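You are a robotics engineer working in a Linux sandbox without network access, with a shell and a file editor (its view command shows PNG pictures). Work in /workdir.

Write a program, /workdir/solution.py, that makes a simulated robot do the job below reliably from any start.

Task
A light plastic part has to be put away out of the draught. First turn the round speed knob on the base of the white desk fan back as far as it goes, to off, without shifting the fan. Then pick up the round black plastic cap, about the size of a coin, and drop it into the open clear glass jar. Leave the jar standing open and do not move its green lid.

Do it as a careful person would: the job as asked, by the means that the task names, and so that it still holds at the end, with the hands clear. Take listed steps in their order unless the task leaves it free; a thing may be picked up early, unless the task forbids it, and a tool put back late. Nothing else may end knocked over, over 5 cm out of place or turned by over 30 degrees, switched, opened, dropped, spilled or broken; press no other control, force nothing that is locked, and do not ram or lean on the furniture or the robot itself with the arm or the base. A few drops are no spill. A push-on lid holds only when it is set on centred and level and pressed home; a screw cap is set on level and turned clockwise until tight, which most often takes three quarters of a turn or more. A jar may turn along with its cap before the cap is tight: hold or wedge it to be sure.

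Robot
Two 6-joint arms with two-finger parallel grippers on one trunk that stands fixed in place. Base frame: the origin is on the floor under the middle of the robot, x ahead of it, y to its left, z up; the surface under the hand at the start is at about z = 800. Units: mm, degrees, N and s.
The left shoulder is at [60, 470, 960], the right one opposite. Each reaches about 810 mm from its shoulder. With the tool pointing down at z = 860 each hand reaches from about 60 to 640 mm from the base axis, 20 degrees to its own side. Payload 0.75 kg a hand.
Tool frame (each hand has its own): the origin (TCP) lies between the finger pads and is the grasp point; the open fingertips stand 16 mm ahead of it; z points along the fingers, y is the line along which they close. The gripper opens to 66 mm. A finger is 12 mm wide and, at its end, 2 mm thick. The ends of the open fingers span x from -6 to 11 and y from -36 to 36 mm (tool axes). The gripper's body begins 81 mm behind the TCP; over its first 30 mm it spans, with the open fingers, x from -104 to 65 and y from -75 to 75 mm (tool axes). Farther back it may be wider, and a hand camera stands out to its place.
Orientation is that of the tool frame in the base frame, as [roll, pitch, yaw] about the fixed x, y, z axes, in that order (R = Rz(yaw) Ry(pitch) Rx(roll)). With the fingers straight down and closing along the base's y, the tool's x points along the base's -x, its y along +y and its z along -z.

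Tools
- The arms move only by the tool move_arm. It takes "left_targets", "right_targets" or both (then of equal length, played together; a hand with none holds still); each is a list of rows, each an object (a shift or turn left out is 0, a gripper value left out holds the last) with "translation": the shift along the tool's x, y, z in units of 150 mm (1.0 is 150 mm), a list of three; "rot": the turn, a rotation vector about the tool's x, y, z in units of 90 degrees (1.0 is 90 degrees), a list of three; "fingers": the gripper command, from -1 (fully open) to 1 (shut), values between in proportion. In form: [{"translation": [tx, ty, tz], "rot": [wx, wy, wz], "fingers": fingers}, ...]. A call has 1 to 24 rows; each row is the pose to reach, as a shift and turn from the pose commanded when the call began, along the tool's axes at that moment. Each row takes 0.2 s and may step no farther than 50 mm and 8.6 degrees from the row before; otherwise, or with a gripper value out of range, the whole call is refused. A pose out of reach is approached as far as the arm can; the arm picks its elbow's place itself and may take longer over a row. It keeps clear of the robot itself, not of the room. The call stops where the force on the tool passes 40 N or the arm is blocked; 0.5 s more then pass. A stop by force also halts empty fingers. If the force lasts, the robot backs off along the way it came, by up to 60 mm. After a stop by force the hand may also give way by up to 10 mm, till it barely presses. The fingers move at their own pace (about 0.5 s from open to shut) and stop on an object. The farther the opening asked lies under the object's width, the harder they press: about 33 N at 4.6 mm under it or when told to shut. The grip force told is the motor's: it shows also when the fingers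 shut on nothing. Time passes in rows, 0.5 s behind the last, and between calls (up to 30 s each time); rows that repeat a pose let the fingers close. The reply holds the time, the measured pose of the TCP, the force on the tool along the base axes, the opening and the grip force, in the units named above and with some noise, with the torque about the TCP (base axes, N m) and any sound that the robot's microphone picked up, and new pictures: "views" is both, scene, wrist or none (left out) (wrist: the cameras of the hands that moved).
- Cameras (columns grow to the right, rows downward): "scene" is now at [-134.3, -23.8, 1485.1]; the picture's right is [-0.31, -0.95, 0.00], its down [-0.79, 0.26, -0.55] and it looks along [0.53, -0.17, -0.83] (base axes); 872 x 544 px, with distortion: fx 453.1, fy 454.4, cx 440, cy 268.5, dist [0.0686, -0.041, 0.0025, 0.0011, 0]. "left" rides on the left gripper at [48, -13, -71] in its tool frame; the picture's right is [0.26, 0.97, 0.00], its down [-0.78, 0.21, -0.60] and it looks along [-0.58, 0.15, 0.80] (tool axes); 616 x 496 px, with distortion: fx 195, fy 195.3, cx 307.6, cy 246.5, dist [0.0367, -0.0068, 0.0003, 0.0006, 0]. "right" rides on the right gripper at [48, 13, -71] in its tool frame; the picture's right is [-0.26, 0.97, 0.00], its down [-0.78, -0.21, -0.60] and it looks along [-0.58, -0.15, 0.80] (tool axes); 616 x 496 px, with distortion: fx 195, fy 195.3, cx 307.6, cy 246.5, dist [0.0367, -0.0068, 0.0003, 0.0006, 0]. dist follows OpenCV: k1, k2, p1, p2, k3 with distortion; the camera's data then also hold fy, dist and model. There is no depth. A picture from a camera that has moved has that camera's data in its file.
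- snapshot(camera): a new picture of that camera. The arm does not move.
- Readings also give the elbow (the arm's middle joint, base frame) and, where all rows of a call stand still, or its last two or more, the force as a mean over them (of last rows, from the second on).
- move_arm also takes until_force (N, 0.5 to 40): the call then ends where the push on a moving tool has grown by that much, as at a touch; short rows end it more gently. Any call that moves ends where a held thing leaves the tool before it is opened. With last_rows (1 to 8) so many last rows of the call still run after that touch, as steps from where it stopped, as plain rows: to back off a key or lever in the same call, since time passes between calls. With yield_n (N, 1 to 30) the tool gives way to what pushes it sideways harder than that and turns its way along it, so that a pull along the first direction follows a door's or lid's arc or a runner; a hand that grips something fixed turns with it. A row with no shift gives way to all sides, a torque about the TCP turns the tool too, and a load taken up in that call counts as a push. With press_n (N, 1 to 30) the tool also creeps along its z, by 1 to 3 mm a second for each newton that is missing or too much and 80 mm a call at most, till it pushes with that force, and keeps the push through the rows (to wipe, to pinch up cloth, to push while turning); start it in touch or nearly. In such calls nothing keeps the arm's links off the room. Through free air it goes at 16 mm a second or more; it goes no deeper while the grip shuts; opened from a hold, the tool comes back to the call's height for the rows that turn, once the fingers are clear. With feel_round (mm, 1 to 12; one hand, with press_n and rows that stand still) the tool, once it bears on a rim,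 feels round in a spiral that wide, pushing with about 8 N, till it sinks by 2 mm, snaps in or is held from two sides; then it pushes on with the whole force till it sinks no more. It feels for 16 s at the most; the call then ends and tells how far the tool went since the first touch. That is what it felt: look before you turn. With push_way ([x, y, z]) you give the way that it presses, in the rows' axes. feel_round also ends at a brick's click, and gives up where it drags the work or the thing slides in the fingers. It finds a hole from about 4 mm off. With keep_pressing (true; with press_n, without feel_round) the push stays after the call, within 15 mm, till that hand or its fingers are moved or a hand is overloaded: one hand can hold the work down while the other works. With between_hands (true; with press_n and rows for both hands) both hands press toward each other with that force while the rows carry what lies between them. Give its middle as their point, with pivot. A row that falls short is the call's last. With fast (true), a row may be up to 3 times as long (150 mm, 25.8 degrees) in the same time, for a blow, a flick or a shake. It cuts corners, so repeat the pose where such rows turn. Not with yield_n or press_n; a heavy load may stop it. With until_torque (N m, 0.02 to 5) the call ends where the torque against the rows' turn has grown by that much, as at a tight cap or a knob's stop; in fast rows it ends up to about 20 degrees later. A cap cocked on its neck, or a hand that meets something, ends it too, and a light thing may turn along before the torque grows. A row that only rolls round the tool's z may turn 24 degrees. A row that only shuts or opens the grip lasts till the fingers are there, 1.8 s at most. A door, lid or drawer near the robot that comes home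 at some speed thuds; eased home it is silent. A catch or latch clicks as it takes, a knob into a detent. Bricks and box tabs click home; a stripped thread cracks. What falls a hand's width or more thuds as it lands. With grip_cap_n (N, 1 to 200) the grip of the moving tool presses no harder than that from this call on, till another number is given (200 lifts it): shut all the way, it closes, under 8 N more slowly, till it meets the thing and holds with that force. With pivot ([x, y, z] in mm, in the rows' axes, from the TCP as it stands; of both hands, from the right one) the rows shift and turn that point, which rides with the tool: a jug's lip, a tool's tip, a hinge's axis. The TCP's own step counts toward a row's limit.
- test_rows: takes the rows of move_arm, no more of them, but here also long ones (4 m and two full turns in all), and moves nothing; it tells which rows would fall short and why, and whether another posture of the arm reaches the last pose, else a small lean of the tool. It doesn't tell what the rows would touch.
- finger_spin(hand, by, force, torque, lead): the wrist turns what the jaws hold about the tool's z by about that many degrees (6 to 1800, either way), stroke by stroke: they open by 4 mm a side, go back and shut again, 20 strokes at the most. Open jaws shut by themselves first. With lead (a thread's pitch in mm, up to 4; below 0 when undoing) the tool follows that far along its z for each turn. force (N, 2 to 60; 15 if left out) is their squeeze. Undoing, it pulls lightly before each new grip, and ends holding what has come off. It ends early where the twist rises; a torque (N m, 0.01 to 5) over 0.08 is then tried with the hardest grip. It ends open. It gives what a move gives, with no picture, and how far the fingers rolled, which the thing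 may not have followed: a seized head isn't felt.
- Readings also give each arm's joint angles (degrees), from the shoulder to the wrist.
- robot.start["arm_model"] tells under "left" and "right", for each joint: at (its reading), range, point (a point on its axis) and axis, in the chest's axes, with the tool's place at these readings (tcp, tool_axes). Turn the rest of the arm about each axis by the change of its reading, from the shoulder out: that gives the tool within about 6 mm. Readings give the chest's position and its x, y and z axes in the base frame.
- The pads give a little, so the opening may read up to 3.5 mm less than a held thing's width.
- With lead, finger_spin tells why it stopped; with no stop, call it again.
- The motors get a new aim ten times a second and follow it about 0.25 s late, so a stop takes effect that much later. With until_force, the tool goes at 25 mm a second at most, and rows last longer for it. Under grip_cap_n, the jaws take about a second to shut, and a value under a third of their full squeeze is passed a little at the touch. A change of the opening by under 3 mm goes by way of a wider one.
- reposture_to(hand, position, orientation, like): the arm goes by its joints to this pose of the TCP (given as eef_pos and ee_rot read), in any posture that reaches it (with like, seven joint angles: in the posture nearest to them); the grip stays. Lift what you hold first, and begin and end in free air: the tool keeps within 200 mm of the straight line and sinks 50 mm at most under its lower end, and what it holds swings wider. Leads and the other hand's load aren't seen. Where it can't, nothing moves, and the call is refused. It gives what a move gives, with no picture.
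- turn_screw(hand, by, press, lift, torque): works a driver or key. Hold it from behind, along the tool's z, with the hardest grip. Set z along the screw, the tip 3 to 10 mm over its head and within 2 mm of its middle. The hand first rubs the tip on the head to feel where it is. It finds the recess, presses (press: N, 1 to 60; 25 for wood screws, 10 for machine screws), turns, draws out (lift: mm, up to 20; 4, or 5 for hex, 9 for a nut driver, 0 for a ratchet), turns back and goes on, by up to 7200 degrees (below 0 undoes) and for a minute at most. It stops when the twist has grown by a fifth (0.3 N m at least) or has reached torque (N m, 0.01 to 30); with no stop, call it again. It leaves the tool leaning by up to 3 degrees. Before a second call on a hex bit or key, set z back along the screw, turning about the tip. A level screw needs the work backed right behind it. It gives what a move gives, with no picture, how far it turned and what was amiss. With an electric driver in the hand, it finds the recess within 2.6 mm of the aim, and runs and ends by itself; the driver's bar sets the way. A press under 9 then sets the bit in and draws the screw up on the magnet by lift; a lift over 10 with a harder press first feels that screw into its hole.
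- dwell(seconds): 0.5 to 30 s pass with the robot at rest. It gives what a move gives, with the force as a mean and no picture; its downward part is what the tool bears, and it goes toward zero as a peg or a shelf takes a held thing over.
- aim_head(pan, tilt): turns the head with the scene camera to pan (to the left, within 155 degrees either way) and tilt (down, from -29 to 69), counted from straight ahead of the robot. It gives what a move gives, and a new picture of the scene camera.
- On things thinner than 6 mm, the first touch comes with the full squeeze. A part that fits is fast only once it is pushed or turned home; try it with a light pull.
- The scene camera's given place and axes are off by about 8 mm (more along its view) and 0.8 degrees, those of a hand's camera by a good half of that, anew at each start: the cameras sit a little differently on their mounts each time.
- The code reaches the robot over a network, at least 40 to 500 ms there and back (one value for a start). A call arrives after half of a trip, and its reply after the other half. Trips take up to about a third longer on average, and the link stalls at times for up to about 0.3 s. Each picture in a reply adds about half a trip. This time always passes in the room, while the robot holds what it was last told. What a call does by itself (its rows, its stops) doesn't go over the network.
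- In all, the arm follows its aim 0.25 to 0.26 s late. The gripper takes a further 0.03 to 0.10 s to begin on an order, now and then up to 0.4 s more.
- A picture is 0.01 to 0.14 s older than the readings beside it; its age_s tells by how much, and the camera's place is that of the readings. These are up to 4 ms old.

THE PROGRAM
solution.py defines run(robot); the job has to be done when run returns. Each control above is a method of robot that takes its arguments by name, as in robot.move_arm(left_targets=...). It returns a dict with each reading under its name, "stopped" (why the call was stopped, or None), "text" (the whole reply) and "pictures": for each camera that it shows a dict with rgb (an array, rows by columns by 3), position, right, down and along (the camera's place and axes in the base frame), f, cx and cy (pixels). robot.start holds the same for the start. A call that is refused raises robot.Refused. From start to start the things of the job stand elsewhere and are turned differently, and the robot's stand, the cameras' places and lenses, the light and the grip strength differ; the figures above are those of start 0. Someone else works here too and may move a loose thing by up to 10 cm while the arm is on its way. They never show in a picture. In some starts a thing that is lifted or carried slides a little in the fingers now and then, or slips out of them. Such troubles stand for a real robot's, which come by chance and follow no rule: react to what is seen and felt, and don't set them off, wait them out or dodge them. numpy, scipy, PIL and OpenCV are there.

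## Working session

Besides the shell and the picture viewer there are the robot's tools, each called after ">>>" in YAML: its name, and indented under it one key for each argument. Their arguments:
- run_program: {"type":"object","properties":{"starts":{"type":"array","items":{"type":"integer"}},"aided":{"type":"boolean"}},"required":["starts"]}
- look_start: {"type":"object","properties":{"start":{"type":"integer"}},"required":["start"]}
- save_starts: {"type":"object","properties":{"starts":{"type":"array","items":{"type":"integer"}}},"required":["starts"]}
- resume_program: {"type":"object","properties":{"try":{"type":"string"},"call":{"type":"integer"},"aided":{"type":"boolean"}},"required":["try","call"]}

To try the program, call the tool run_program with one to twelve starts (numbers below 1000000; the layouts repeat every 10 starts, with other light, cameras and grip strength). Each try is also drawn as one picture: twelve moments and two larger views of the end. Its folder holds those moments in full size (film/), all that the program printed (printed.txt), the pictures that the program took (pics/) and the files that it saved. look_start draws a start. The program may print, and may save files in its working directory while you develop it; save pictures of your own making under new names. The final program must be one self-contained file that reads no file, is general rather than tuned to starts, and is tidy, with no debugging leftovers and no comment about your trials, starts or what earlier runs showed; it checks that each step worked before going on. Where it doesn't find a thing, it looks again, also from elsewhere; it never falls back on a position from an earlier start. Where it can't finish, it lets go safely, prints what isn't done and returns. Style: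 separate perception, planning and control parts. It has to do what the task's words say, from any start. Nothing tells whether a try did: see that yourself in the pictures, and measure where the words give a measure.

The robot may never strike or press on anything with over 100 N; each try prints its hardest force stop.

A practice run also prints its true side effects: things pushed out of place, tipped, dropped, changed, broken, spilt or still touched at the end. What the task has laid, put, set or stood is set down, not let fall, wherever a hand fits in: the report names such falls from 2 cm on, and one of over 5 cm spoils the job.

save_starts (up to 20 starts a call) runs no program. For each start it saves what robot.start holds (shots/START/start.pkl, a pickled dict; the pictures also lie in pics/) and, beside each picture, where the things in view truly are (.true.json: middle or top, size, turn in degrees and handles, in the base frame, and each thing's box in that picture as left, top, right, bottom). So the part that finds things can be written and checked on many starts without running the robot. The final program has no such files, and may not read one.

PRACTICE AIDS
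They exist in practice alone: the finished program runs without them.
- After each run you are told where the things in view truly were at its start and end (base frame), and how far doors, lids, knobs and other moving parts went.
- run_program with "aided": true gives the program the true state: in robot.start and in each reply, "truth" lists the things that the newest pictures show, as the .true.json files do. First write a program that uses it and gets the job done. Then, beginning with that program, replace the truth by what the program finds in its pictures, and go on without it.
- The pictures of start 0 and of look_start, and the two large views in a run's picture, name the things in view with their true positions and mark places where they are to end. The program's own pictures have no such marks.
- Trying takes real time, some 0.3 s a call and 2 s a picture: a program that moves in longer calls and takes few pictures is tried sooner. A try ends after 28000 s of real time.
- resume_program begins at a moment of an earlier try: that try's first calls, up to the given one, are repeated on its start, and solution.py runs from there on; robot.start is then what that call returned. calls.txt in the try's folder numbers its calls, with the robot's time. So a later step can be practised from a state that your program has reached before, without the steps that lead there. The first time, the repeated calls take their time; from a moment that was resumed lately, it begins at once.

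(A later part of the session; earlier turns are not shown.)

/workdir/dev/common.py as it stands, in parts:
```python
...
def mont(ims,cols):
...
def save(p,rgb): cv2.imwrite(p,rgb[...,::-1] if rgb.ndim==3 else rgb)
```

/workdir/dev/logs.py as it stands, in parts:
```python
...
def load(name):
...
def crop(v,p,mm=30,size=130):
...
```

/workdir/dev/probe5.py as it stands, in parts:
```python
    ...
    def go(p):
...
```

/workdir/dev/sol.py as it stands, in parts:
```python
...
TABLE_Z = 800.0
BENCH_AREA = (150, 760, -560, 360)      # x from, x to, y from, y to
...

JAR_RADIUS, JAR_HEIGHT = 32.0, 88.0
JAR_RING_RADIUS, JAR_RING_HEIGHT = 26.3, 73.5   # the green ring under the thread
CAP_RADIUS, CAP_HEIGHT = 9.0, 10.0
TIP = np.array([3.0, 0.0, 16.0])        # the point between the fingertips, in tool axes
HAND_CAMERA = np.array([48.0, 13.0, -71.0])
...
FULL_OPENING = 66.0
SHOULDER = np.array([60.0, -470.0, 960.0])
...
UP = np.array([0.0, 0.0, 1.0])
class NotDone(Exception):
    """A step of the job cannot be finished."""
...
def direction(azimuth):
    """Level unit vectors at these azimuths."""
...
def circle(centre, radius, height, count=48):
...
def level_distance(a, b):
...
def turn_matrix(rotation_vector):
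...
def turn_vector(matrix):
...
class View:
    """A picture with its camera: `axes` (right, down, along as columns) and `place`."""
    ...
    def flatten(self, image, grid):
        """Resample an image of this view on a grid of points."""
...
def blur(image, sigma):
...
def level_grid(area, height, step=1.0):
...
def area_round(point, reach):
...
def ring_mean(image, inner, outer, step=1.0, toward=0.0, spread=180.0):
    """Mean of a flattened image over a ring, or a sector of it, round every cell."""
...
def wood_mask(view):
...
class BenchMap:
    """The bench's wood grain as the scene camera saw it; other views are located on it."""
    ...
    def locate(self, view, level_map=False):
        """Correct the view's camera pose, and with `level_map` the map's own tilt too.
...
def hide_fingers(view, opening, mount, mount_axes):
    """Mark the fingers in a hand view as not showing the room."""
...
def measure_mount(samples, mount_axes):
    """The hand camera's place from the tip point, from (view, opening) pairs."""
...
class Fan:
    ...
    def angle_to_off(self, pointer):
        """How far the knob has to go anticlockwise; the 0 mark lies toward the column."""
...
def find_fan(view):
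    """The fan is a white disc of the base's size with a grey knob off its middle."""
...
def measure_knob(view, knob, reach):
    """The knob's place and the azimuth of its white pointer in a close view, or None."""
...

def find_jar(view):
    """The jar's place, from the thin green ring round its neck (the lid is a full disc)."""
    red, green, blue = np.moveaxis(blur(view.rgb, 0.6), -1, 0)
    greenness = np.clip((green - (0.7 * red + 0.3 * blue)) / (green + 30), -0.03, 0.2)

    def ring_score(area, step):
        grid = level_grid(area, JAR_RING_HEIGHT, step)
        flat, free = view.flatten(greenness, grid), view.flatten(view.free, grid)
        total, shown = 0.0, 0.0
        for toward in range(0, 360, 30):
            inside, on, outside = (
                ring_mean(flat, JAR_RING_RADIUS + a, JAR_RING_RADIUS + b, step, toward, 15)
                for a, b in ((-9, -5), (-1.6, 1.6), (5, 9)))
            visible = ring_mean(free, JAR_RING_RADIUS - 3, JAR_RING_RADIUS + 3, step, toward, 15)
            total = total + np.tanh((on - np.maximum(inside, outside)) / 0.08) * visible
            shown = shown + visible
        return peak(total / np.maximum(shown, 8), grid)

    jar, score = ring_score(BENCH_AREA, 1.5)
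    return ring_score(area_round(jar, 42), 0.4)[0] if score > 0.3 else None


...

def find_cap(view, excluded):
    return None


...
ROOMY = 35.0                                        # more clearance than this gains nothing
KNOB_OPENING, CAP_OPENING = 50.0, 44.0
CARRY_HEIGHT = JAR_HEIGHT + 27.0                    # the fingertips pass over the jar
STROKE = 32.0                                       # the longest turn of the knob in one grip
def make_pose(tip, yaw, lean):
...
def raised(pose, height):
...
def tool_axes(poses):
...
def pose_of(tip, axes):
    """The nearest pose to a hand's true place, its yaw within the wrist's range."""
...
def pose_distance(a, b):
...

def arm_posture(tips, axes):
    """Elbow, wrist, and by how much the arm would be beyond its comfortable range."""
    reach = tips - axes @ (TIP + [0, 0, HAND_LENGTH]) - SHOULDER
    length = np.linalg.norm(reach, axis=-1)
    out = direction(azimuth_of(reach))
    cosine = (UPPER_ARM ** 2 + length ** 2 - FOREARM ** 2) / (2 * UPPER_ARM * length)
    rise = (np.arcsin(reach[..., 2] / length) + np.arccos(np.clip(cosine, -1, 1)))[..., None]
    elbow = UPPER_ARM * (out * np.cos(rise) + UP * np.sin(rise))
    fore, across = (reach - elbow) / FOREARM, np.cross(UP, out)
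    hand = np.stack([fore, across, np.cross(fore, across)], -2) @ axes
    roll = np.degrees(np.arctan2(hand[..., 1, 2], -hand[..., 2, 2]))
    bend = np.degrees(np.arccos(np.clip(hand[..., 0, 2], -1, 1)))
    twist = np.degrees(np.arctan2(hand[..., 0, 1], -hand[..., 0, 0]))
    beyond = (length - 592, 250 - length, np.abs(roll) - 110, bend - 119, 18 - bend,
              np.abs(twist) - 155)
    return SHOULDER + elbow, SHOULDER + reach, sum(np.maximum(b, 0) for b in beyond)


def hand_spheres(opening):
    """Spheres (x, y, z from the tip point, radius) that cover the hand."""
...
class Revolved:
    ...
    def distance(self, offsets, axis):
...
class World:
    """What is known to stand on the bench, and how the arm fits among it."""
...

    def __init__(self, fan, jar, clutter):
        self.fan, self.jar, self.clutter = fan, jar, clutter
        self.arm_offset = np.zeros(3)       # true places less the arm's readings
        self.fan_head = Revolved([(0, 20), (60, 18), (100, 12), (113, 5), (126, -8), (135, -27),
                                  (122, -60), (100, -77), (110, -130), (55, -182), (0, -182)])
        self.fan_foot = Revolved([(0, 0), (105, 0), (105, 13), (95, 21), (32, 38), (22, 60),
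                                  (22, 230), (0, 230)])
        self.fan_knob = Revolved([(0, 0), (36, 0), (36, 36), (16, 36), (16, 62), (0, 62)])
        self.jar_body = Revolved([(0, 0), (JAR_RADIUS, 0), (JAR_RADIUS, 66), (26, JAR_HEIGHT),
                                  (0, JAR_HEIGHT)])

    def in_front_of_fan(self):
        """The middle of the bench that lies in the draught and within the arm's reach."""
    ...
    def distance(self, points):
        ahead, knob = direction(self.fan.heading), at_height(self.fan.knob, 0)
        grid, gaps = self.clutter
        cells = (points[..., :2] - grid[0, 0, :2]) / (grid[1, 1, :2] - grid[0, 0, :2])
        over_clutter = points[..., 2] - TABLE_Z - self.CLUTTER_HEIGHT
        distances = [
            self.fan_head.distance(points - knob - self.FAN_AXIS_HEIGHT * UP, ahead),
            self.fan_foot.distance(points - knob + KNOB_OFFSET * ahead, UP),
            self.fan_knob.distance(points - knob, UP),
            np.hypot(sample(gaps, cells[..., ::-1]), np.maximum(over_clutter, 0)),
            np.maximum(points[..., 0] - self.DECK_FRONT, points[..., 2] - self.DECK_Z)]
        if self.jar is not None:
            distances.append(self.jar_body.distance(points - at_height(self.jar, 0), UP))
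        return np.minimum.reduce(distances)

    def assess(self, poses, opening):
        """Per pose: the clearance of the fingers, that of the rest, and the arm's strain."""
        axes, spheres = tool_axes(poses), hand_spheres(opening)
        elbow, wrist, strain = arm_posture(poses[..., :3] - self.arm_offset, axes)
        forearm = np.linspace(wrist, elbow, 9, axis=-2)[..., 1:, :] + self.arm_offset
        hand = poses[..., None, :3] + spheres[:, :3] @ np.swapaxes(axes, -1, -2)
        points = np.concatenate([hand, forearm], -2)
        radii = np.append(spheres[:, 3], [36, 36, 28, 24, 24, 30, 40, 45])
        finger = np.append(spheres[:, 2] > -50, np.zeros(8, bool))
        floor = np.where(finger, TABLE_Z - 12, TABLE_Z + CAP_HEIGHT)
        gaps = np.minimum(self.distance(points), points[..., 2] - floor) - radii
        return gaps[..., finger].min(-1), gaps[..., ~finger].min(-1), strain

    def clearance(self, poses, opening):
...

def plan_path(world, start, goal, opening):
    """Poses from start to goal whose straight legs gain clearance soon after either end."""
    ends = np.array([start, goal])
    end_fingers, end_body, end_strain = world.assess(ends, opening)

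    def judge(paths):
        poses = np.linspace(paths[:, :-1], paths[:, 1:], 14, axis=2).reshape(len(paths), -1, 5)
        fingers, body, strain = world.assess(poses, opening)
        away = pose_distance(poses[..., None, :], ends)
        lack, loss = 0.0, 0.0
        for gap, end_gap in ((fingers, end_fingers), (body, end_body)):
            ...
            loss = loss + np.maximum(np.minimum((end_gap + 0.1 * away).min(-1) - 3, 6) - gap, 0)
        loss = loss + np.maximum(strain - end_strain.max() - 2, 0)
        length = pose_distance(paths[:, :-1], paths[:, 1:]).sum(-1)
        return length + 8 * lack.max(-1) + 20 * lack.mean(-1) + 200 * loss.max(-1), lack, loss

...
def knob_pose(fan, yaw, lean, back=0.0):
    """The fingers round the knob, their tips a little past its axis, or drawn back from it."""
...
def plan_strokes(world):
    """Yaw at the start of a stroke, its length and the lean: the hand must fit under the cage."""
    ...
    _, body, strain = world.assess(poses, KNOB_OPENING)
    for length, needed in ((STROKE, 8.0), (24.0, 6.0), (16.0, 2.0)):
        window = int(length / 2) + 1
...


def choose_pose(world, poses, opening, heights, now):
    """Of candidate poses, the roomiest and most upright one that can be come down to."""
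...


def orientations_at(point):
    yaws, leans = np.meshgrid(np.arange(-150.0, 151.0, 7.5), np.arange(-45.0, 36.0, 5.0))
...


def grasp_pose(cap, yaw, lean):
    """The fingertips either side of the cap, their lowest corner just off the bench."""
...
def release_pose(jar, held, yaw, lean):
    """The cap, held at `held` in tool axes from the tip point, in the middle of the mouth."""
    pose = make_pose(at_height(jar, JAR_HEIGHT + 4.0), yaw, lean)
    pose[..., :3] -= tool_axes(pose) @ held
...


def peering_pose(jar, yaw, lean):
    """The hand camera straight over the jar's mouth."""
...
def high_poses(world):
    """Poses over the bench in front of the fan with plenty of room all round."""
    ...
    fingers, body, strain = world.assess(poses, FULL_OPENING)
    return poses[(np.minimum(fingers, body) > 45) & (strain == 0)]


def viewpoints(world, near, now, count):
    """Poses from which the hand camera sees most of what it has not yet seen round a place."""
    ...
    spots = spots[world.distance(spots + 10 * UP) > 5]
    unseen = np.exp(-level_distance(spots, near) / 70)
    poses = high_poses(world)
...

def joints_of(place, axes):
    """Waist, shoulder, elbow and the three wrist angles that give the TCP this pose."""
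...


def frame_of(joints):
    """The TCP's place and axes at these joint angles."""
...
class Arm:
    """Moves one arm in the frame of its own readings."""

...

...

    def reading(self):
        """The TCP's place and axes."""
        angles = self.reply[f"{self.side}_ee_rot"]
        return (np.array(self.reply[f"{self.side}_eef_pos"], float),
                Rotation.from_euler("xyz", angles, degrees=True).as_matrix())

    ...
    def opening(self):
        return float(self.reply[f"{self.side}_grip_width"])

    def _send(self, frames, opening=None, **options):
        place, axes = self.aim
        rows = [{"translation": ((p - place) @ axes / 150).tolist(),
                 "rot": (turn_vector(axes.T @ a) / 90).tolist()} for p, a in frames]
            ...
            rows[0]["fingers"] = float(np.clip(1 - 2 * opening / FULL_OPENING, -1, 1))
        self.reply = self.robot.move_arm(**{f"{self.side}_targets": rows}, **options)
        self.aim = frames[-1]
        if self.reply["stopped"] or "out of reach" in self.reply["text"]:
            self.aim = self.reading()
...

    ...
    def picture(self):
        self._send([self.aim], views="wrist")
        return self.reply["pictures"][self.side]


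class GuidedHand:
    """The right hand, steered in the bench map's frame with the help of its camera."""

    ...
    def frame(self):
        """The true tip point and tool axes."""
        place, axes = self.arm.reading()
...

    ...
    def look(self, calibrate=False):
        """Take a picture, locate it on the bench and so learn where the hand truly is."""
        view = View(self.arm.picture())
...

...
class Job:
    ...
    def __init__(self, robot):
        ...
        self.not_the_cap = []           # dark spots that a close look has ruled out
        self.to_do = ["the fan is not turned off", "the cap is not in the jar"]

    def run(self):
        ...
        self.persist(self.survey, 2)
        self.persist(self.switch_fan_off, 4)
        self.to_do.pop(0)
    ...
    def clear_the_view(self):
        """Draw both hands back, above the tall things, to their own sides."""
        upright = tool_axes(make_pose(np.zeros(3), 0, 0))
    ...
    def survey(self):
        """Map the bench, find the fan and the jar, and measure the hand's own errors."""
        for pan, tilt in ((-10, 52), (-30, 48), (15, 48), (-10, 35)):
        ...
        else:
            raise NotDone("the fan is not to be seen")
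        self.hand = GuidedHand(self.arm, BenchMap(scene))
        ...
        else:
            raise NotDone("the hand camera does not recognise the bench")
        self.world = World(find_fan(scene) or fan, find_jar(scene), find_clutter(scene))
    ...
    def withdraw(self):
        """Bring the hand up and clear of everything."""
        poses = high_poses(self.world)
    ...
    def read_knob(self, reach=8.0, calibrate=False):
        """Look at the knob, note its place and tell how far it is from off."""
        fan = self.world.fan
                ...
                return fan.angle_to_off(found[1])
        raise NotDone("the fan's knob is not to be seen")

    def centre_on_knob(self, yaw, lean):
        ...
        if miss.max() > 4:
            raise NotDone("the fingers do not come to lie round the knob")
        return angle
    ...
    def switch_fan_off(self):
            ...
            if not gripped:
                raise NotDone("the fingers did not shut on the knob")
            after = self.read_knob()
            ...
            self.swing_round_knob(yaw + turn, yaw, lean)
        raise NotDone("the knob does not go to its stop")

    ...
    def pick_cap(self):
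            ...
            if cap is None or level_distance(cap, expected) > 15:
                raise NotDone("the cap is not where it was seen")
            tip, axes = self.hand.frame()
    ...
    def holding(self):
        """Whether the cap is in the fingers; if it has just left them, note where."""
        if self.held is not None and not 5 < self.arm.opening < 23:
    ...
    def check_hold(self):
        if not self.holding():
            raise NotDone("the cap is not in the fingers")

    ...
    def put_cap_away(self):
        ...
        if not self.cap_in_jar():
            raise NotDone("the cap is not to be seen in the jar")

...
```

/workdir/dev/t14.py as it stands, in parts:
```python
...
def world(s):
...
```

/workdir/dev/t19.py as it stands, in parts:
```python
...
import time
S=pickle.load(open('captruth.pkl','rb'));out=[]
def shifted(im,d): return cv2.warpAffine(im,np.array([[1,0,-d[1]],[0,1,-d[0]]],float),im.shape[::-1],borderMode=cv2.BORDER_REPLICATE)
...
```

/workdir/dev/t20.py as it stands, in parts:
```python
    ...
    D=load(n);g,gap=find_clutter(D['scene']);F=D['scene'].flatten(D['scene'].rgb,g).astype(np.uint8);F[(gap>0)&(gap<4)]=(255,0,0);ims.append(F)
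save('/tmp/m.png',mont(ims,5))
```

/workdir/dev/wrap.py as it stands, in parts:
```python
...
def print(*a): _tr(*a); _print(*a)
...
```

```bash
cd /workdir/dev && python - <<'E'
s=open('p1.py').read()
s=s.replace('def find_jar(view):','def find_jar(view, area=BENCH_AREA):').replace('jar, score = ring_score(BENCH_AREA, 1.5)','jar, score = ring_score(area, 1.5)')
s=s[:s.index('def find_cap(view, excluded):')]+'''def colour_hole(view, area):
    """Per cell: how much less red a cap-sized disc is than the wood all round it."""
    redness = view.rgb[..., 0] - view.rgb[..., 1]
    wood = wood_mask(view)
    floor = 1.0 + 0.1 * np.sum(redness * wood) / max(wood.sum(), 1.0)
    flat = view.flatten(redness, level_grid(area, 0.6 * CAP_HEIGHT))
    around = np.sort([ring_mean(flat, 12, 17, 1.0, toward, 22.5) for toward in range(0, 360, 45)], 0)
    inside = ring_mean(flat, 0, CAP_RADIUS - 2)
    return np.log((around[:5].clip(0) + floor) / (inside.clip(0) + floor)).mean(0)


def round_rim(view, area, height):
    """Per cell: how well the edges round it follow a circle of the cap's size."""
    tone = np.log(blur(view.rgb.mean(-1), 0.6) + 15)
    slope_x, slope_y = np.gradient(blur(view.flatten(tone, level_grid(area, height)), 0.8))
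    votes = []
    for x, y, _ in direction(np.arange(0.0, 360.0, 15.0)).astype(np.float32):
        facing = np.abs(slope_x * x + slope_y * y) - np.abs(slope_x * y - slope_y * x)
        on_rim = [cv2.warpAffine(facing, np.array([[1, 0, -r * y], [0, 1, -r * x]]),
                                 facing.shape[::-1]) for r in CAP_RADIUS + np.array([-2, -0.5, 1])]
        votes.append(np.arcsinh(np.mean(on_rim, 0) / 0.02))
    return np.mean(votes, 0)


def find_cap(view, area, in_the_open, doubted=()):
    """The cap's place on the bench, or None.  It may glint, so its darkness is not relied on."""
    grid = level_grid(area, CAP_HEIGHT / 2)
    hole = colour_hole(view, area)
    score = hole + round_rim(view, area, CAP_HEIGHT - 0.5)
    for spot in doubted:
        score -= 0.4 * (level_distance(grid, spot) < 12)
    likely = (score > 1.1) & (hole > 0.25) & (score == ndimage.maximum_filter(score, 25))
    likely &= ring_mean(view.flatten(view.free, grid), 0, CAP_RADIUS + 3) > 0.9
    for cap in grid[likely][np.argsort(-score[likely])]:
        if in_the_open(cap, view.place):
            return cap
    return None


def cap_lies_in(view, jar):
    """Whether the cap shows on the jar's floor, in a view down through its mouth."""
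    area = area_round(jar, 45)
    grid = level_grid(area, JAR_FLOOR + CAP_HEIGHT - 0.5)
    red = view.flatten(np.log(view.rgb[..., 0] + 15), grid)
    darkness = ring_mean(red, 11, 15) - ring_mean(red, 0, CAP_RADIUS - 2)
    score = round_rim(view, area, JAR_FLOOR + CAP_HEIGHT - 0.5) + darkness.clip(0, 0.4)
    return score[level_distance(grid, jar) < 21].max() > 1.1


def find_clutter(view):
    """A grid and the distance from each cell to white or green things lying on the bench."""
    step = 3.0
    grid = level_grid(BENCH_AREA, 12.0, step)
    red, green, blue = np.moveaxis(view.flatten(view.rgb, grid), -1, 0)
    solid = (blue > 0.35 * np.percentile(view.rgb[..., 2], 99)) | (green > 1.4 * red + 8)
    solid = ndimage.binary_opening(solid, np.ones((9, 9)))
    things, count = ndimage.label(solid)
    for thing in range(1, count + 1):
        solid |= ndimage.binary_closing(things == thing, np.ones((17, 17)))
    return grid, step * ndimage.distance_transform_edt(~solid)


'''
s=s.replace("JAR_RADIUS, JAR_HEIGHT = 32.0, 88.0","JAR_RADIUS, JAR_HEIGHT, JAR_FLOOR = 32.0, 88.0, 4.0")
open('p1.py','w').write(s)

s=open('p2.py').read()
s=s.replace("\ndef arm_posture(tips, axes):",open('kin.py').read()+"\n\ndef arm_posture(tips, axes):")
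s=s.replace('''"""Elbow, wrist, and by how much the arm would be beyond its comfortable range."""''','''"""Elbow, wrist and strain: up to 1 as the arm nears full stretch, over 1 out of range."""''')
s=s.replace('''    return SHOULDER + elbow, SHOULDER + reach, sum(np.maximum(b, 0) for b in beyond)''','''    strain = np.clip((length - 542) / 50, 0, 1) ** 2 + sum(np.maximum(b, 0) for b in beyond)
    return SHOULDER + elbow, SHOULDER + reach, strain''')
s=s.replace('''    def __init__(self, fan, jar, clutter):
        self.fan, self.jar, self.clutter = fan, jar, clutter
''','''    def __init__(self, fan, jar, clutter, doubt=0.0):
        self.fan, self.jar, self.clutter = fan, jar, clutter
        self.doubt = doubt                  # how far all this may be off for the arm
''')
s=s.replace("        return np.minimum.reduce(distances)\n",'''        return np.minimum.reduce(distances)

    def in_the_open(self, point, eye):
        """Whether nothing known stands on this point of the bench or hides it from the eye."""
        ray = np.linspace(point, point + (eye - point) * JAR_HEIGHT / (eye[2] - point[2]), 30)
        return self.distance(ray).min() > 3
''')
s=s.replace("points[..., 2] - floor) - radii","points[..., 2] - floor) - radii - self.doubt")
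s=s.replace("loss = loss + np.maximum(strain - end_strain.max() - 2, 0)\n        length = pose_distance(paths[:, :-1], paths[:, 1:]).sum(-1)",
"loss = loss + np.maximum(strain - max(end_strain.max(), 1) - 1, 0)\n        steps = pose_distance(poses[:, :-1], poses[:, 1:])\n        length = np.sum(steps * (1 + np.clip(depth_below_rim(poses[:, 1:]) / 20, 0, 1)), -1)")
s=s.replace('''def plan_path(world''','''def depth_below_rim(poses):
    """How far the hand is below the height at which it clears the jar wherever that stands."""
    spheres = hand_spheres(0.0)
    heights = poses[..., 2:3] + tool_axes(poses)[..., 2, :] @ spheres[:, :3].T - spheres[:, 3]
    return TABLE_Z + JAR_HEIGHT + 15 - heights.min(-1)


def plan_path(world''')
s=s.replace('''    for length, needed in ((STROKE, 8.0), (24.0, 6.0), (16.0, 2.0)):''','''    for length, needed in ((STROKE, 9.0), (24.0, 7.0), (16.0, 4.0), (12.0, 0.0)):''')
a=s.index('def choose_pose');b=s.index('def orientations_at')
s=s[:a]+'''def choose_pose(world, poses, openings, heights, now):
    """Of candidate poses, the roomiest and most upright one that can be come down to."""
    column = np.array([raised(poses, height) for height in heights])
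    fingers, body, strain = np.concatenate([world.assess(column, o) for o in openings], 1)
    fits = (np.minimum(fingers + 1, body - 5).min(0) > 0) & (strain.max(0) < 4)
    if not fits.any():
        raise NotDone("the hand cannot get to where it has to be")
    room = np.minimum(np.minimum(fingers + 12, body).min(0), ROOMY)
    score = (np.minimum(room, 20) + 0.3 * room - 0.25 * np.abs(poses[:, 4])
             - 0.02 * np.abs(poses[:, 3] - now[3]) - 5 * strain.max(0))
    return poses[fits][np.argmax(score[fits])]


'''+s[b:]
s=s.replace("JAR_HEIGHT + 4.0","JAR_HEIGHT + 7.0").replace("in the middle of the mouth","just over the jar's mouth").replace("& (strain == 0)]","& (strain < 0.8)]")
s=s.replace("def viewpoints(world, near, now, count):","def viewpoints(world, near, now, count, spread=70.0):").replace("near) / 70)","near) / spread)")
open('p2.py','w').write(s)
E
cat > p3.py <<'E'


# ======================================================================================
# Control
# ======================================================================================

class Arm:
    """Moves one arm in the frame of its own readings."""

    MOST_ROWS = 24

    def __init__(self, robot, side):
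        self.robot, self.side, self.reply = robot, side, robot.start
        self.aim = self.reading()

    def reading(self):
        """The TCP's place and axes."""
        angles = self.reply[f"{self.side}_ee_rot"]
        return (np.array(self.reply[f"{self.side}_eef_pos"], float),
                Rotation.from_euler("xyz", angles, degrees=True).as_matrix())

    @property
    def opening(self):
        return float(self.reply[f"{self.side}_grip_width"])

    def _send(self, frames, opening=None, **options):
        place, axes = self.aim
        rows = [{"translation": ((p - place) @ axes / 150).tolist(),
                 "rot": (turn_vector(axes.T @ a) / 90).tolist()} for p, a in frames]
        if opening is not None:
            rows[0]["fingers"] = float(np.clip(1 - 2 * opening / FULL_OPENING, -1, 1))
        self.reply = self.robot.move_arm(**{f"{self.side}_targets": rows}, **options)
        self.aim = frames[-1]
        if self.reply["stopped"] or "out of reach" in self.reply["text"]:
            self.aim = self.reading()
            raise NotDone(f"a move ended early ({self.reply['stopped'] or 'out of reach'})")

    def follow(self, frames, step=33.0, opening=None):
        """Command (place, axes) frames on straight legs, `step` mm a row at the most."""
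        rows = subdivide([self.aim] + frames, step)
        for first in range(0, len(rows), self.MOST_ROWS):
            self._send(rows[first:first + self.MOST_ROWS], opening)

    def set_fingers(self, opening, **options):
        self._send([self.aim], opening, **options)

    def picture(self):
        self._send([self.aim], views="wrist")
        return self.reply["pictures"][self.side]


class RightArm(Arm):
    """The working arm.  A joint stays put while its command is within a band round it, so the
    command is led to that edge of the band toward which the joint has to go."""

    BAND_MIDDLE = np.array([0.0, -0.85, 0.2, 0.0, 0.0, 0.0])
    HALF_BAND = np.array([0.2, 1.0, 0.35, 0.25, 0.3, 0.25])
    LEAST_CHANGE = np.array([0.05, 0.1, 0.1, 0.15, 0.15, 0.3])

    def __init__(self, robot):
        super().__init__(robot, "right")
        self.middle = self.BAND_MIDDLE

    def lead(self, frames, step):
        joints = joints_of(*self.reading())
        lead = np.clip(joints_of(*self.aim) - joints, self.BAND_MIDDLE - self.HALF_BAND - 1.5,
                       self.BAND_MIDDLE + self.HALF_BAND + 1.5)
        self.middle = np.clip(self.middle, lead - self.HALF_BAND, lead + self.HALF_BAND)
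        commands = []
        for frame in subdivide([self.reading()] + frames, step):
            wanted = joints_of(*frame)
            change = wanted - joints
            moving = np.abs(change) > self.LEAST_CHANGE
            self.middle += (self.BAND_MIDDLE - self.middle) * np.minimum(np.abs(change) / 10, 1)
            lead = np.where(moving, self.middle + np.sign(change) * self.HALF_BAND, lead)
            joints = np.where(moving, wanted, joints)
            commands.append(frame_of(wanted + lead))
        self.follow(commands)


class GuidedHand:
    """The right hand, steered in the bench map's frame with the help of its camera."""

    def __init__(self, arm, bench):
        self.arm, self.bench = arm, bench
        self.offset, self.twist = np.zeros(3), np.eye(3)    # from the readings to the truth
        self.mount = HAND_CAMERA - TIP
        self.finger_views = []
        self.ever_located = False
        self.located = False

    def frame(self):
        """The true tip point and tool axes."""
        place, axes = self.arm.reading()
        return place + axes @ TIP + self.offset, self.twist @ axes

    def pose(self):
        return pose_of(*self.frame())

    def miss(self, pose):
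        return self.frame()[0] - pose[:3]

    def look(self, calibrate=False):
        """Take a picture, locate it on the bench and so learn where the hand truly is."""
        view = View(self.arm.picture())
        read_place, read_axes = self.arm.reading()
        mount_axes = read_axes.T @ view.axes
        if calibrate:
            self.finger_views = self.finger_views[:6] + [(view, self.arm.opening)]
            self.mount = measure_mount(self.finger_views, mount_axes)
        hide_fingers(view, self.arm.opening, self.mount, mount_axes)
        tip, axes = self.frame()
        view.place, view.axes = tip + axes @ self.mount, axes @ mount_axes
        self.located = self.bench.locate(view, level_map=not self.ever_located)
        if self.located:
            self.ever_located = True
            axes = view.axes @ mount_axes.T
            self.twist = axes @ read_axes.T
            self.offset = view.place - axes @ self.mount - read_place - read_axes @ TIP
        return view

    def move(self, poses, step=30.0):
        axes = self.twist.T @ tool_axes(np.array(poses))
        self.arm.lead([(p[:3] - self.offset - a @ TIP, a) for p, a in zip(poses, axes)], step)

    def settle(self, pose, tolerance):
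        """Go to a pose close by, again and again till the fingertips are there."""
        for _ in range(5):
            if np.linalg.norm(self.miss(pose)) > tolerance:
                self.move([pose], 12.0)


class Pilot:
    """Keeps the picture of the world up to date and takes the hand through it."""

    def __init__(self, robot):
        self.robot = robot
        self.left, self.arm = Arm(robot, "left"), RightArm(robot)
        self.hand = self.world = None

    def clear_the_view(self):
        """Draw both hands back, above the tall things, to their own sides."""
        upright = tool_axes(make_pose(np.zeros(3), 0, 0))
        place = self.left.reading()[0]
        if place[1] < 400:
            self.left.follow([(np.array([240, place[1] + 30, 1150]), upright),
                              (np.array([240, 470, 1170]), upright)])
        place = self.arm.reading()[0]
        self.arm.follow([(np.array([210, place[1], min(place[2], 1150)]), upright),
                         (np.array([200, -400, 1100]), upright)], opening=FULL_OPENING)

    def survey(self):
        """Map the bench, find the fan and the jar, and measure the hand's own errors."""
        for pan, tilt in ((-10, 52), (-30, 48), (15, 48), (-10, 35)):
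            self.robot.aim_head(pan=pan, tilt=tilt)
            scene = self._head_view()
            fan = find_fan(scene)
            if fan is not None:
                break
        else:
            raise NotDone("the fan is not to be seen")
        self.hand = GuidedHand(self.arm, BenchMap(scene))
        self.world = World(fan, find_jar(scene), find_clutter(scene), doubt=30.0)
        for pose in viewpoints(self.world, self.world.in_front_of_fan(), self.hand.pose(), 5):
            self.travel(pose, guided=False)
            self.hand.look(calibrate=True)
            if self.hand.located:
                break
        else:
            raise NotDone("the hand camera does not recognise the bench")
        self.world = World(find_fan(scene) or fan, find_jar(scene), find_clutter(scene))
        self.arm.set_fingers(KNOB_OPENING)
        self.look(calibrate=True)
        if self.world.jar is None:
            self.search_jar(self.world.in_front_of_fan())

    def _head_view(self):
        return View(self.robot.snapshot(camera="scene")["pictures"]["scene"])

    def look_from_head(self):
        view, scene = self._head_view(), self.hand.bench.scene
        view.place, view.axes = scene.place, scene.axes
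        return view

    def note_jar(self, view):
        known = self.world.jar
        jar = find_jar(view, BENCH_AREA if known is None else area_round(known, 180))
        self.jar_in_sight = jar is not None
        if self.jar_in_sight:
            self.world.jar = jar
        return jar

    def look(self, calibrate=False):
        """A view of the hand camera; the jar is kept track of, by the head if need be."""
        view = self.hand.look(calibrate)
        self.world.arm_offset = self.hand.offset
        if self.note_jar(view) is None:
            self.note_jar(self.look_from_head())
        return view

    def search(self, spot, near, count):
        """Look from one place after another till `spot` finds its thing in a view."""
        for pose in viewpoints(self.world, near, self.hand.pose(), count):
            self.travel(pose)
            found = spot(self.look())
            if found is not None:
                return found
        return None

    def search_jar(self, near):
        if self.search(self.note_jar, near, 7) is None:
            raise NotDone("the jar is not to be seen")

    def travel(self, goal, guided=True):
        """Go to a pose round the obstacles; the tighter or lower the way, the more often look."""
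        opening, jar = self.arm.opening, self.world.jar
        path = plan_path(self.world, self.hand.pose(), goal, opening)
        poses = np.vstack([np.linspace(a, b, int(pose_distance(a, b) / 22) + 2)[1:]
                           for a, b in zip(path, path[1:])])
        while True:
            room = self.world.clearance(poses, opening)
            blind = np.maximum(12 * (room - 6), 40)
            blind = np.where(depth_below_rim(poses) > 0, np.minimum(blind, 70), blind)
            unsure = np.flatnonzero(guided & (pose_distance(poses, self.hand.pose()) > blind))
            count = max(unsure[0], 1) if len(unsure) else len(poses)
            leg, poses = poses[:count], poses[count:]
            self.hand.move(leg, 30 if room[:count].min() > 20 else 12)
            self.hand.settle(leg[-1], max(room[count - 1] / 4, 3))
            if not len(poses):
                return
            self.look()
            if jar is not None and level_distance(jar, self.world.jar) > 15:
                raise NotDone("the jar has been moved")

    def withdraw(self):
        """Bring the hand up and clear of everything."""
        poses = high_poses(self.world)
        self.travel(poses[np.argmin(pose_distance(poses, self.hand.pose()) - 2 * poses[:, 2])])


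class FanStep:
    """Turns the knob anticlockwise in short strokes till it stays behind at its stop."""

    GRIP = 7.0          # N: the fingers slip on the knob before the fan turns
    OVERRUN = 10.0      # how far the fingers go on past the knob's stop

    def __init__(self, pilot):
        self.pilot, self.hand, self.arm, self.world = pilot, pilot.hand, pilot.arm, pilot.world
        self.fan = pilot.world.fan
        self.first_place = None

    def shift(self):
        return level_distance(self.fan.knob, self.first_place)

    def read_knob(self, reach=8.0, calibrate=False):
        """Look at the knob, note its place and tell how far it is from off."""
        for wider in (1, 2):
            found = measure_knob(self.pilot.look(calibrate), self.fan.knob, reach * wider)
            if found:
                self.fan.knob, pointer = found
                if self.first_place is None:
                    self.first_place = self.fan.knob
                return self.fan.angle_to_off(pointer)
        raise NotDone("the fan's knob is not to be seen")

    def centre(self, yaw, lean):
        """Bring the open fingers evenly round the knob, and tell how far it is from off."""
        for _ in range(4):
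            self.hand.settle(knob_pose(self.fan, yaw, lean), 1.3)
            angle = self.read_knob()
            miss = np.abs(self.hand.miss(knob_pose(self.fan, yaw, lean)) @ self.hand.frame()[1])
            if np.all(miss < [2.5, 1.3, 2.5]):
                break
        if miss.max() > 4:
            raise NotDone("the fingers do not come to lie round the knob")
        return angle

    def swing(self, yaw, to_yaw, lean):
        yaws = np.linspace(yaw, to_yaw, int(abs(to_yaw - yaw) / 4) + 2)[1:]
        poses = knob_pose(self.fan, yaws, lean)
        if self.world.clearance(poses, KNOB_OPENING).min() < -3:
            raise NotDone("the jar has come into the hand's way")
        self.hand.move(poses, 20)

    def stroke(self, yaw, turn, lean):
        self.arm.set_fingers(0, grip_cap_n=self.GRIP)
        if not 25 < self.arm.opening < 36:
            raise NotDone("the fingers did not shut on the knob")
        self.swing(yaw, yaw + turn, lean)
        self.arm.set_fingers(KNOB_OPENING)

    def attempt(self):
        self.arm.set_fingers(KNOB_OPENING)
        yaw, longest, lean = plan_strokes(self.world)
        self.pilot.travel(knob_pose(self.fan, yaw + longest / 2, lean, back=22))
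        self.read_knob(reach=15, calibrate=True)
        yaw, longest, lean = plan_strokes(self.world)
        self.pilot.travel(knob_pose(self.fan, yaw, lean, back=2), guided=False)
        for _ in range(int(130 / longest) + 4):
            before = self.centre(yaw, lean)
            turn = min(longest, max(before, 0) + self.OVERRUN)
            self.stroke(yaw, turn, lean)
            after = self.read_knob()
            if after < 8 and abs(before - after) < 3:
                break
            self.swing(yaw + turn, yaw, lean)
        else:
            raise NotDone("the knob does not go to its stop")
        self.pilot.travel(knob_pose(self.fan, yaw + longest / 2, lean, back=22), guided=False)
        if self.read_knob() > after + 3:
            raise NotDone("the knob has not stayed at its stop")


class CapStep:
    """Finds the cap, picks it up, drops it into the jar and looks that it lies there."""

    GRIP = 20.0         # N

    def __init__(self, pilot):
        self.pilot, self.hand, self.arm, self.world = pilot, pilot.hand, pilot.arm, pilot.world
        self.doubted = []       # places where the cap seemed to be and was not
        self.grasp = None       # the pose in which it was picked up
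        self.held = None        # where it lies in the fingers, while they hold it
        self.cap = self.world.in_front_of_fan()     # where it is thought to be
        self.spot(self.hand.bench.scene)

    def spot(self, view, reach=260):
        cap = find_cap(view, area_round(self.cap, reach), self.world.in_the_open, self.doubted)
        if cap is not None:
            self.cap = cap
        return cap

    def holding(self):
        """Whether the cap is in the fingers; if it has just left them, note where."""
        if self.held is not None and not 5 < self.arm.opening < 23:
            self.held, self.cap = None, self.hand.frame()[0]
        return self.held is not None

    def check_hold(self):
        if not self.holding():
            raise NotDone("the cap is not in the fingers")

    def pick(self):
        """Come down on the cap by stages, looking at each, then grip it and lift it."""
        self.arm.set_fingers(CAP_OPENING)
        turn = choose_pose(self.world, grasp_pose(self.cap, *orientations_at(self.cap)),
                           (CAP_OPENING, 2 * CAP_RADIUS), np.linspace(0, CARRY_HEIGHT, 6),
                           self.hand.pose())[3:]
        self.pilot.travel(raised(grasp_pose(self.cap, *turn), CARRY_HEIGHT))
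        jar = self.world.jar
        for height in (55.0, 15.0, 0.0, 0.0, 0.0, None):
            expected = self.cap
            if self.spot(self.pilot.look(), 130) is None or level_distance(self.cap, expected) > 12:
                self.doubted.append(expected)
                raise NotDone("the cap is not where it was seen")
            if level_distance(jar, self.world.jar) > 15:
                raise NotDone("the jar has been moved")
            self.grasp = grasp_pose(self.cap, *turn)
            if height is None or np.all(np.abs(self.hand.miss(self.grasp) + UP) < [2, 2, 2.5]):
                break
            self.hand.settle(raised(self.grasp, height), 1.5 + height / 6)
        self.arm.set_fingers(0, grip_cap_n=self.GRIP)
        tip, axes = self.hand.frame()
        self.held = (self.cap - tip) @ axes * [1, 0, 1]
        if not self.holding():
            self.doubted.append(self.cap)
            raise NotDone("the fingers did not shut on the cap")
        self.hand.settle(raised(self.grasp, CARRY_HEIGHT), 10.0)

    def drop(self):
        """Bring the cap over the middle of the jar's mouth by stages and let it go."""
        self.check_hold()
        jar, held = self.world.jar, self.held
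        pose = choose_pose(self.world, release_pose(jar, held, *orientations_at(jar)),
                           (self.arm.opening,), (8, 40), self.hand.pose())
        self.pilot.travel(raised(pose, 35))
        for height in (12.0, 0.0, 0.0, 0.0, 0.0):
            self.pilot.look()
            self.check_hold()
            if not self.pilot.jar_in_sight:
                self.pilot.search_jar(jar)
                raise NotDone("the jar was lost from sight")
            if level_distance(jar, self.world.jar) > 12:
                raise NotDone("the jar has been moved")
            pose = release_pose(self.world.jar, held, *pose[3:])
            if np.all(np.abs(self.hand.miss(pose) - 1.5 * UP) < [3.5, 3.5, 5.5]):
                break
            self.hand.settle(raised(pose, height), 3.5)
        else:
            raise NotDone("the cap does not come to hang over the jar's mouth")
        self.held, self.cap = None, self.world.jar
        self.arm.set_fingers(RELEASE_OPENING)
        self.hand.move([raised(pose, 30)], 15)

    def in_jar(self):
        """Look down into the jar for the cap."""
        jar = self.world.jar
        self.pilot.travel(choose_pose(self.world, peering_pose(jar, *orientations_at(jar)),
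                                      (self.arm.opening, CAP_OPENING), (0,), self.hand.pose()))
        self.arm.set_fingers(CAP_OPENING)
        view = self.pilot.look()
        if level_distance(jar, self.world.jar) > 12:
            raise NotDone("the jar has been moved")
        return self.pilot.jar_in_sight and cap_lies_in(view, self.world.jar)

    def attempt(self):
        if not self.holding():
            if level_distance(self.cap, self.world.jar) < JAR_RADIUS + 5 and self.in_jar():
                return
            if self.pilot.search(self.spot, self.cap, 8) is None:
                if self.grasp is not None and self.in_jar():
                    return
                self.doubted, self.cap = [], self.world.in_front_of_fan()
                raise NotDone("the cap is not to be seen")
            self.pick()
        self.drop()
        if not self.in_jar():
            raise NotDone("the cap is not to be seen in the jar")

    def put_back(self):
        """Set the cap down where it was picked up, if it is still in the fingers."""
        if self.holding():
            self.pilot.travel(raised(self.grasp, 20))
            self.hand.settle(raised(self.grasp, 1), 2.0)
            self.arm.set_fingers(RELEASE_OPENING)


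def persist(step, attempts):
    for left in reversed(range(attempts)):
        try:
            return step()
        except NotDone as trouble:
            if not left:
                raise
            print(f"Trying again, because {trouble}.")


def run(robot):
    pilot = Pilot(robot)
    to_do = ["the fan is not turned off", "the cap is not seen in the jar"]
    let_go = []
    try:
        persist(pilot.clear_the_view, 2)
        pilot.survey()
        fan_step = FanStep(pilot)
        let_go = [lambda: pilot.arm.set_fingers(KNOB_OPENING), pilot.withdraw]
        persist(fan_step.attempt, 6)
        to_do.pop(0)
        print(f"The knob is at its stop, {fan_step.shift():.0f} mm from where it was first seen.")
        cap_step = CapStep(pilot)
        let_go = [cap_step.put_back, pilot.withdraw]
        persist(cap_step.attempt, 10)
        to_do.pop(0)
        print("The cap lies in the jar.")
    except (NotDone, robot.Refused) as trouble:
        print(f"Not done: {' and '.join(to_do)}, because {trouble}.")
    for step in let_go:
        try:
            persist(step, 3)
        except (NotDone, robot.Refused) as trouble:
            print(f"Not done: the hand is not free and clear, because {trouble}.")
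E
python - <<'E'
s=open('p2.py').read()
s=s.replace('''def joints_of(place, axes):''','''def subdivide(frames, step):
    """Frames (place, axes) along straight legs, `step` mm or `step` / 4 degrees apart at most."""
    between = []
    for (place, axes), (to_place, to_axes) in zip(frames, frames[1:]):
        turn = turn_vector(axes.T @ to_axes)
        count = int(max(np.linalg.norm(to_place - place), 4 * np.linalg.norm(turn)) / step) + 1
        between += [(place + (to_place - place) * part, axes @ turn_matrix(turn * part))
                    for part in np.arange(1, count + 1) / count]
    return between


def joints_of(place, axes):''')
s=s.replace("KNOB_OPENING, CAP_OPENING = 50.0, 44.0","KNOB_OPENING, CAP_OPENING, RELEASE_OPENING = 50.0, 44.0, 27.0")
open('p2.py','w').write(s)
E
cat p1.py p2.py p3.py > sol.py; cat > t22.py <<'E'
from logs import *
import sol,time,inspect
S=pickle.load(open('captruth.pkl','rb'));out=[]
src=inspect.getsource(sol.cap_lies_in).replace(' > 1.1','').replace('cap_lies_in','injar');exec(src)
for n in sorted({s['run'] for s in S}):
    D=load(n);last=None;W=World(Fan(**D['fan']),None,find_clutter(D['scene']));mid=W.in_front_of_fan();ij=[]
    for s in [dict(next(s for s in S if s['run']==n),i=-1)]+[s for s in S if s['run']==n]:
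        v=D['scene'] if s['i']<0 else D['log'][s['i']]['view']
        if s['i']>=0 and ('switch_fan_off' in D['log'][s['i']]['stack'] or np.linalg.norm(last-v.place)<8 or D['log'][s['i']]['kind']=='head'): continue
        last=v.place;W.jar=s['jar']
        if level_distance(v.place,W.jar)<0.25*(v.place[2]-800): ij.append((s['i'],round(float(injar(v,W.jar)),2),bool(level_distance(s['cap'],W.jar)<30 and s['cap'][2]<820)))
        if s['cap'][2]>807: continue
        area=area_round(mid,260);grid=level_grid(area,5);hole=colour_hole(v,area);score=hole+round_rim(v,area,9.5)
        likely=(score>.7)&(hole>.1)&(score==ndimage.maximum_filter(score,25))&(ring_mean(v.flatten(v.free,grid),0,12)>.9)
        for a,b in np.argwhere(likely):
            if W.in_the_open(grid[a,b],v.place):
                d=level_distance(grid[a,b],s['cap']);out.append((n,s['i'],d<10,hole[a,b],score[a,b]-hole[a,b],grid[a,b],d,0,crop(v,grid[a,b],30,100)))
    print(n,ij)
im=np.full((700,800,3),255,np.uint8)
for x in range(0,3): im[:,100+x*250]=200;im[600-x*250]=200
for o in out: cv2.circle(im,(int(100+o[3]*250),int(600-o[4]*250)),4 if o[2] else 2,((255,0,0) if o[1]>=0 else (255,0,255)) if o[2] else (0,0,0),-1)
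F=sorted([o for o in out if not o[2]],key=lambda o:-o[3]-o[4])[:35];T=sorted([o for o in out if o[2]],key=lambda o:o[3]+o[4])[:7]+sorted([o for o in out if o[2]],key=lambda o:-o[6])[:7]
for o in F+T: cv2.putText(o[8],f'{o[0][-1]}:{o[1]} {o[3]:.1f} {o[4]:.1f} {o[6]:.0f}',(1,10),0,.33,(255,255,0),1)
print(np.percentile([o[6] for o in out if o[2]],[50,90,100]))
save('/tmp/m.png',mont([im,mont([o[8] for o in F+T],7)],2))
E
python t22.py
```

```text
005_start0 [(24, 1.47, False), (25, 1.26, False), (27, 2.34, True)]
006_start1 [(28, 1.14, False), (32, 0.53, False)]
006_start2 [(1, 1.01, False), (27, 1.04, False), (28, 1.11, False), (29, 1.19, False), (30, 2.6, True)]
006_start3 [(2, 0.78, False), (19, 1.05, False), (22, 2.54, True)]
006_start4 [(30, 1.28, False), (33, 1.88, True)]
006_start5 [(1, 1.08, False), (24, 1.22, False), (30, 0.96, False), (33, 2.52, True)]
006_start6 [(2, 0.86, False), (25, 1.7, True)]
006_start7 [(28, 1.96, True), (29, 1.88, True)]
006_start8 [(3, 0.93, False), (15, 0.93, False), (23, 2.29, True)]
006_start9 [(26, 1.06, False), (27, 1.25, False), (29, 1.92, True)]
[0.9 1.8 5.4]
```

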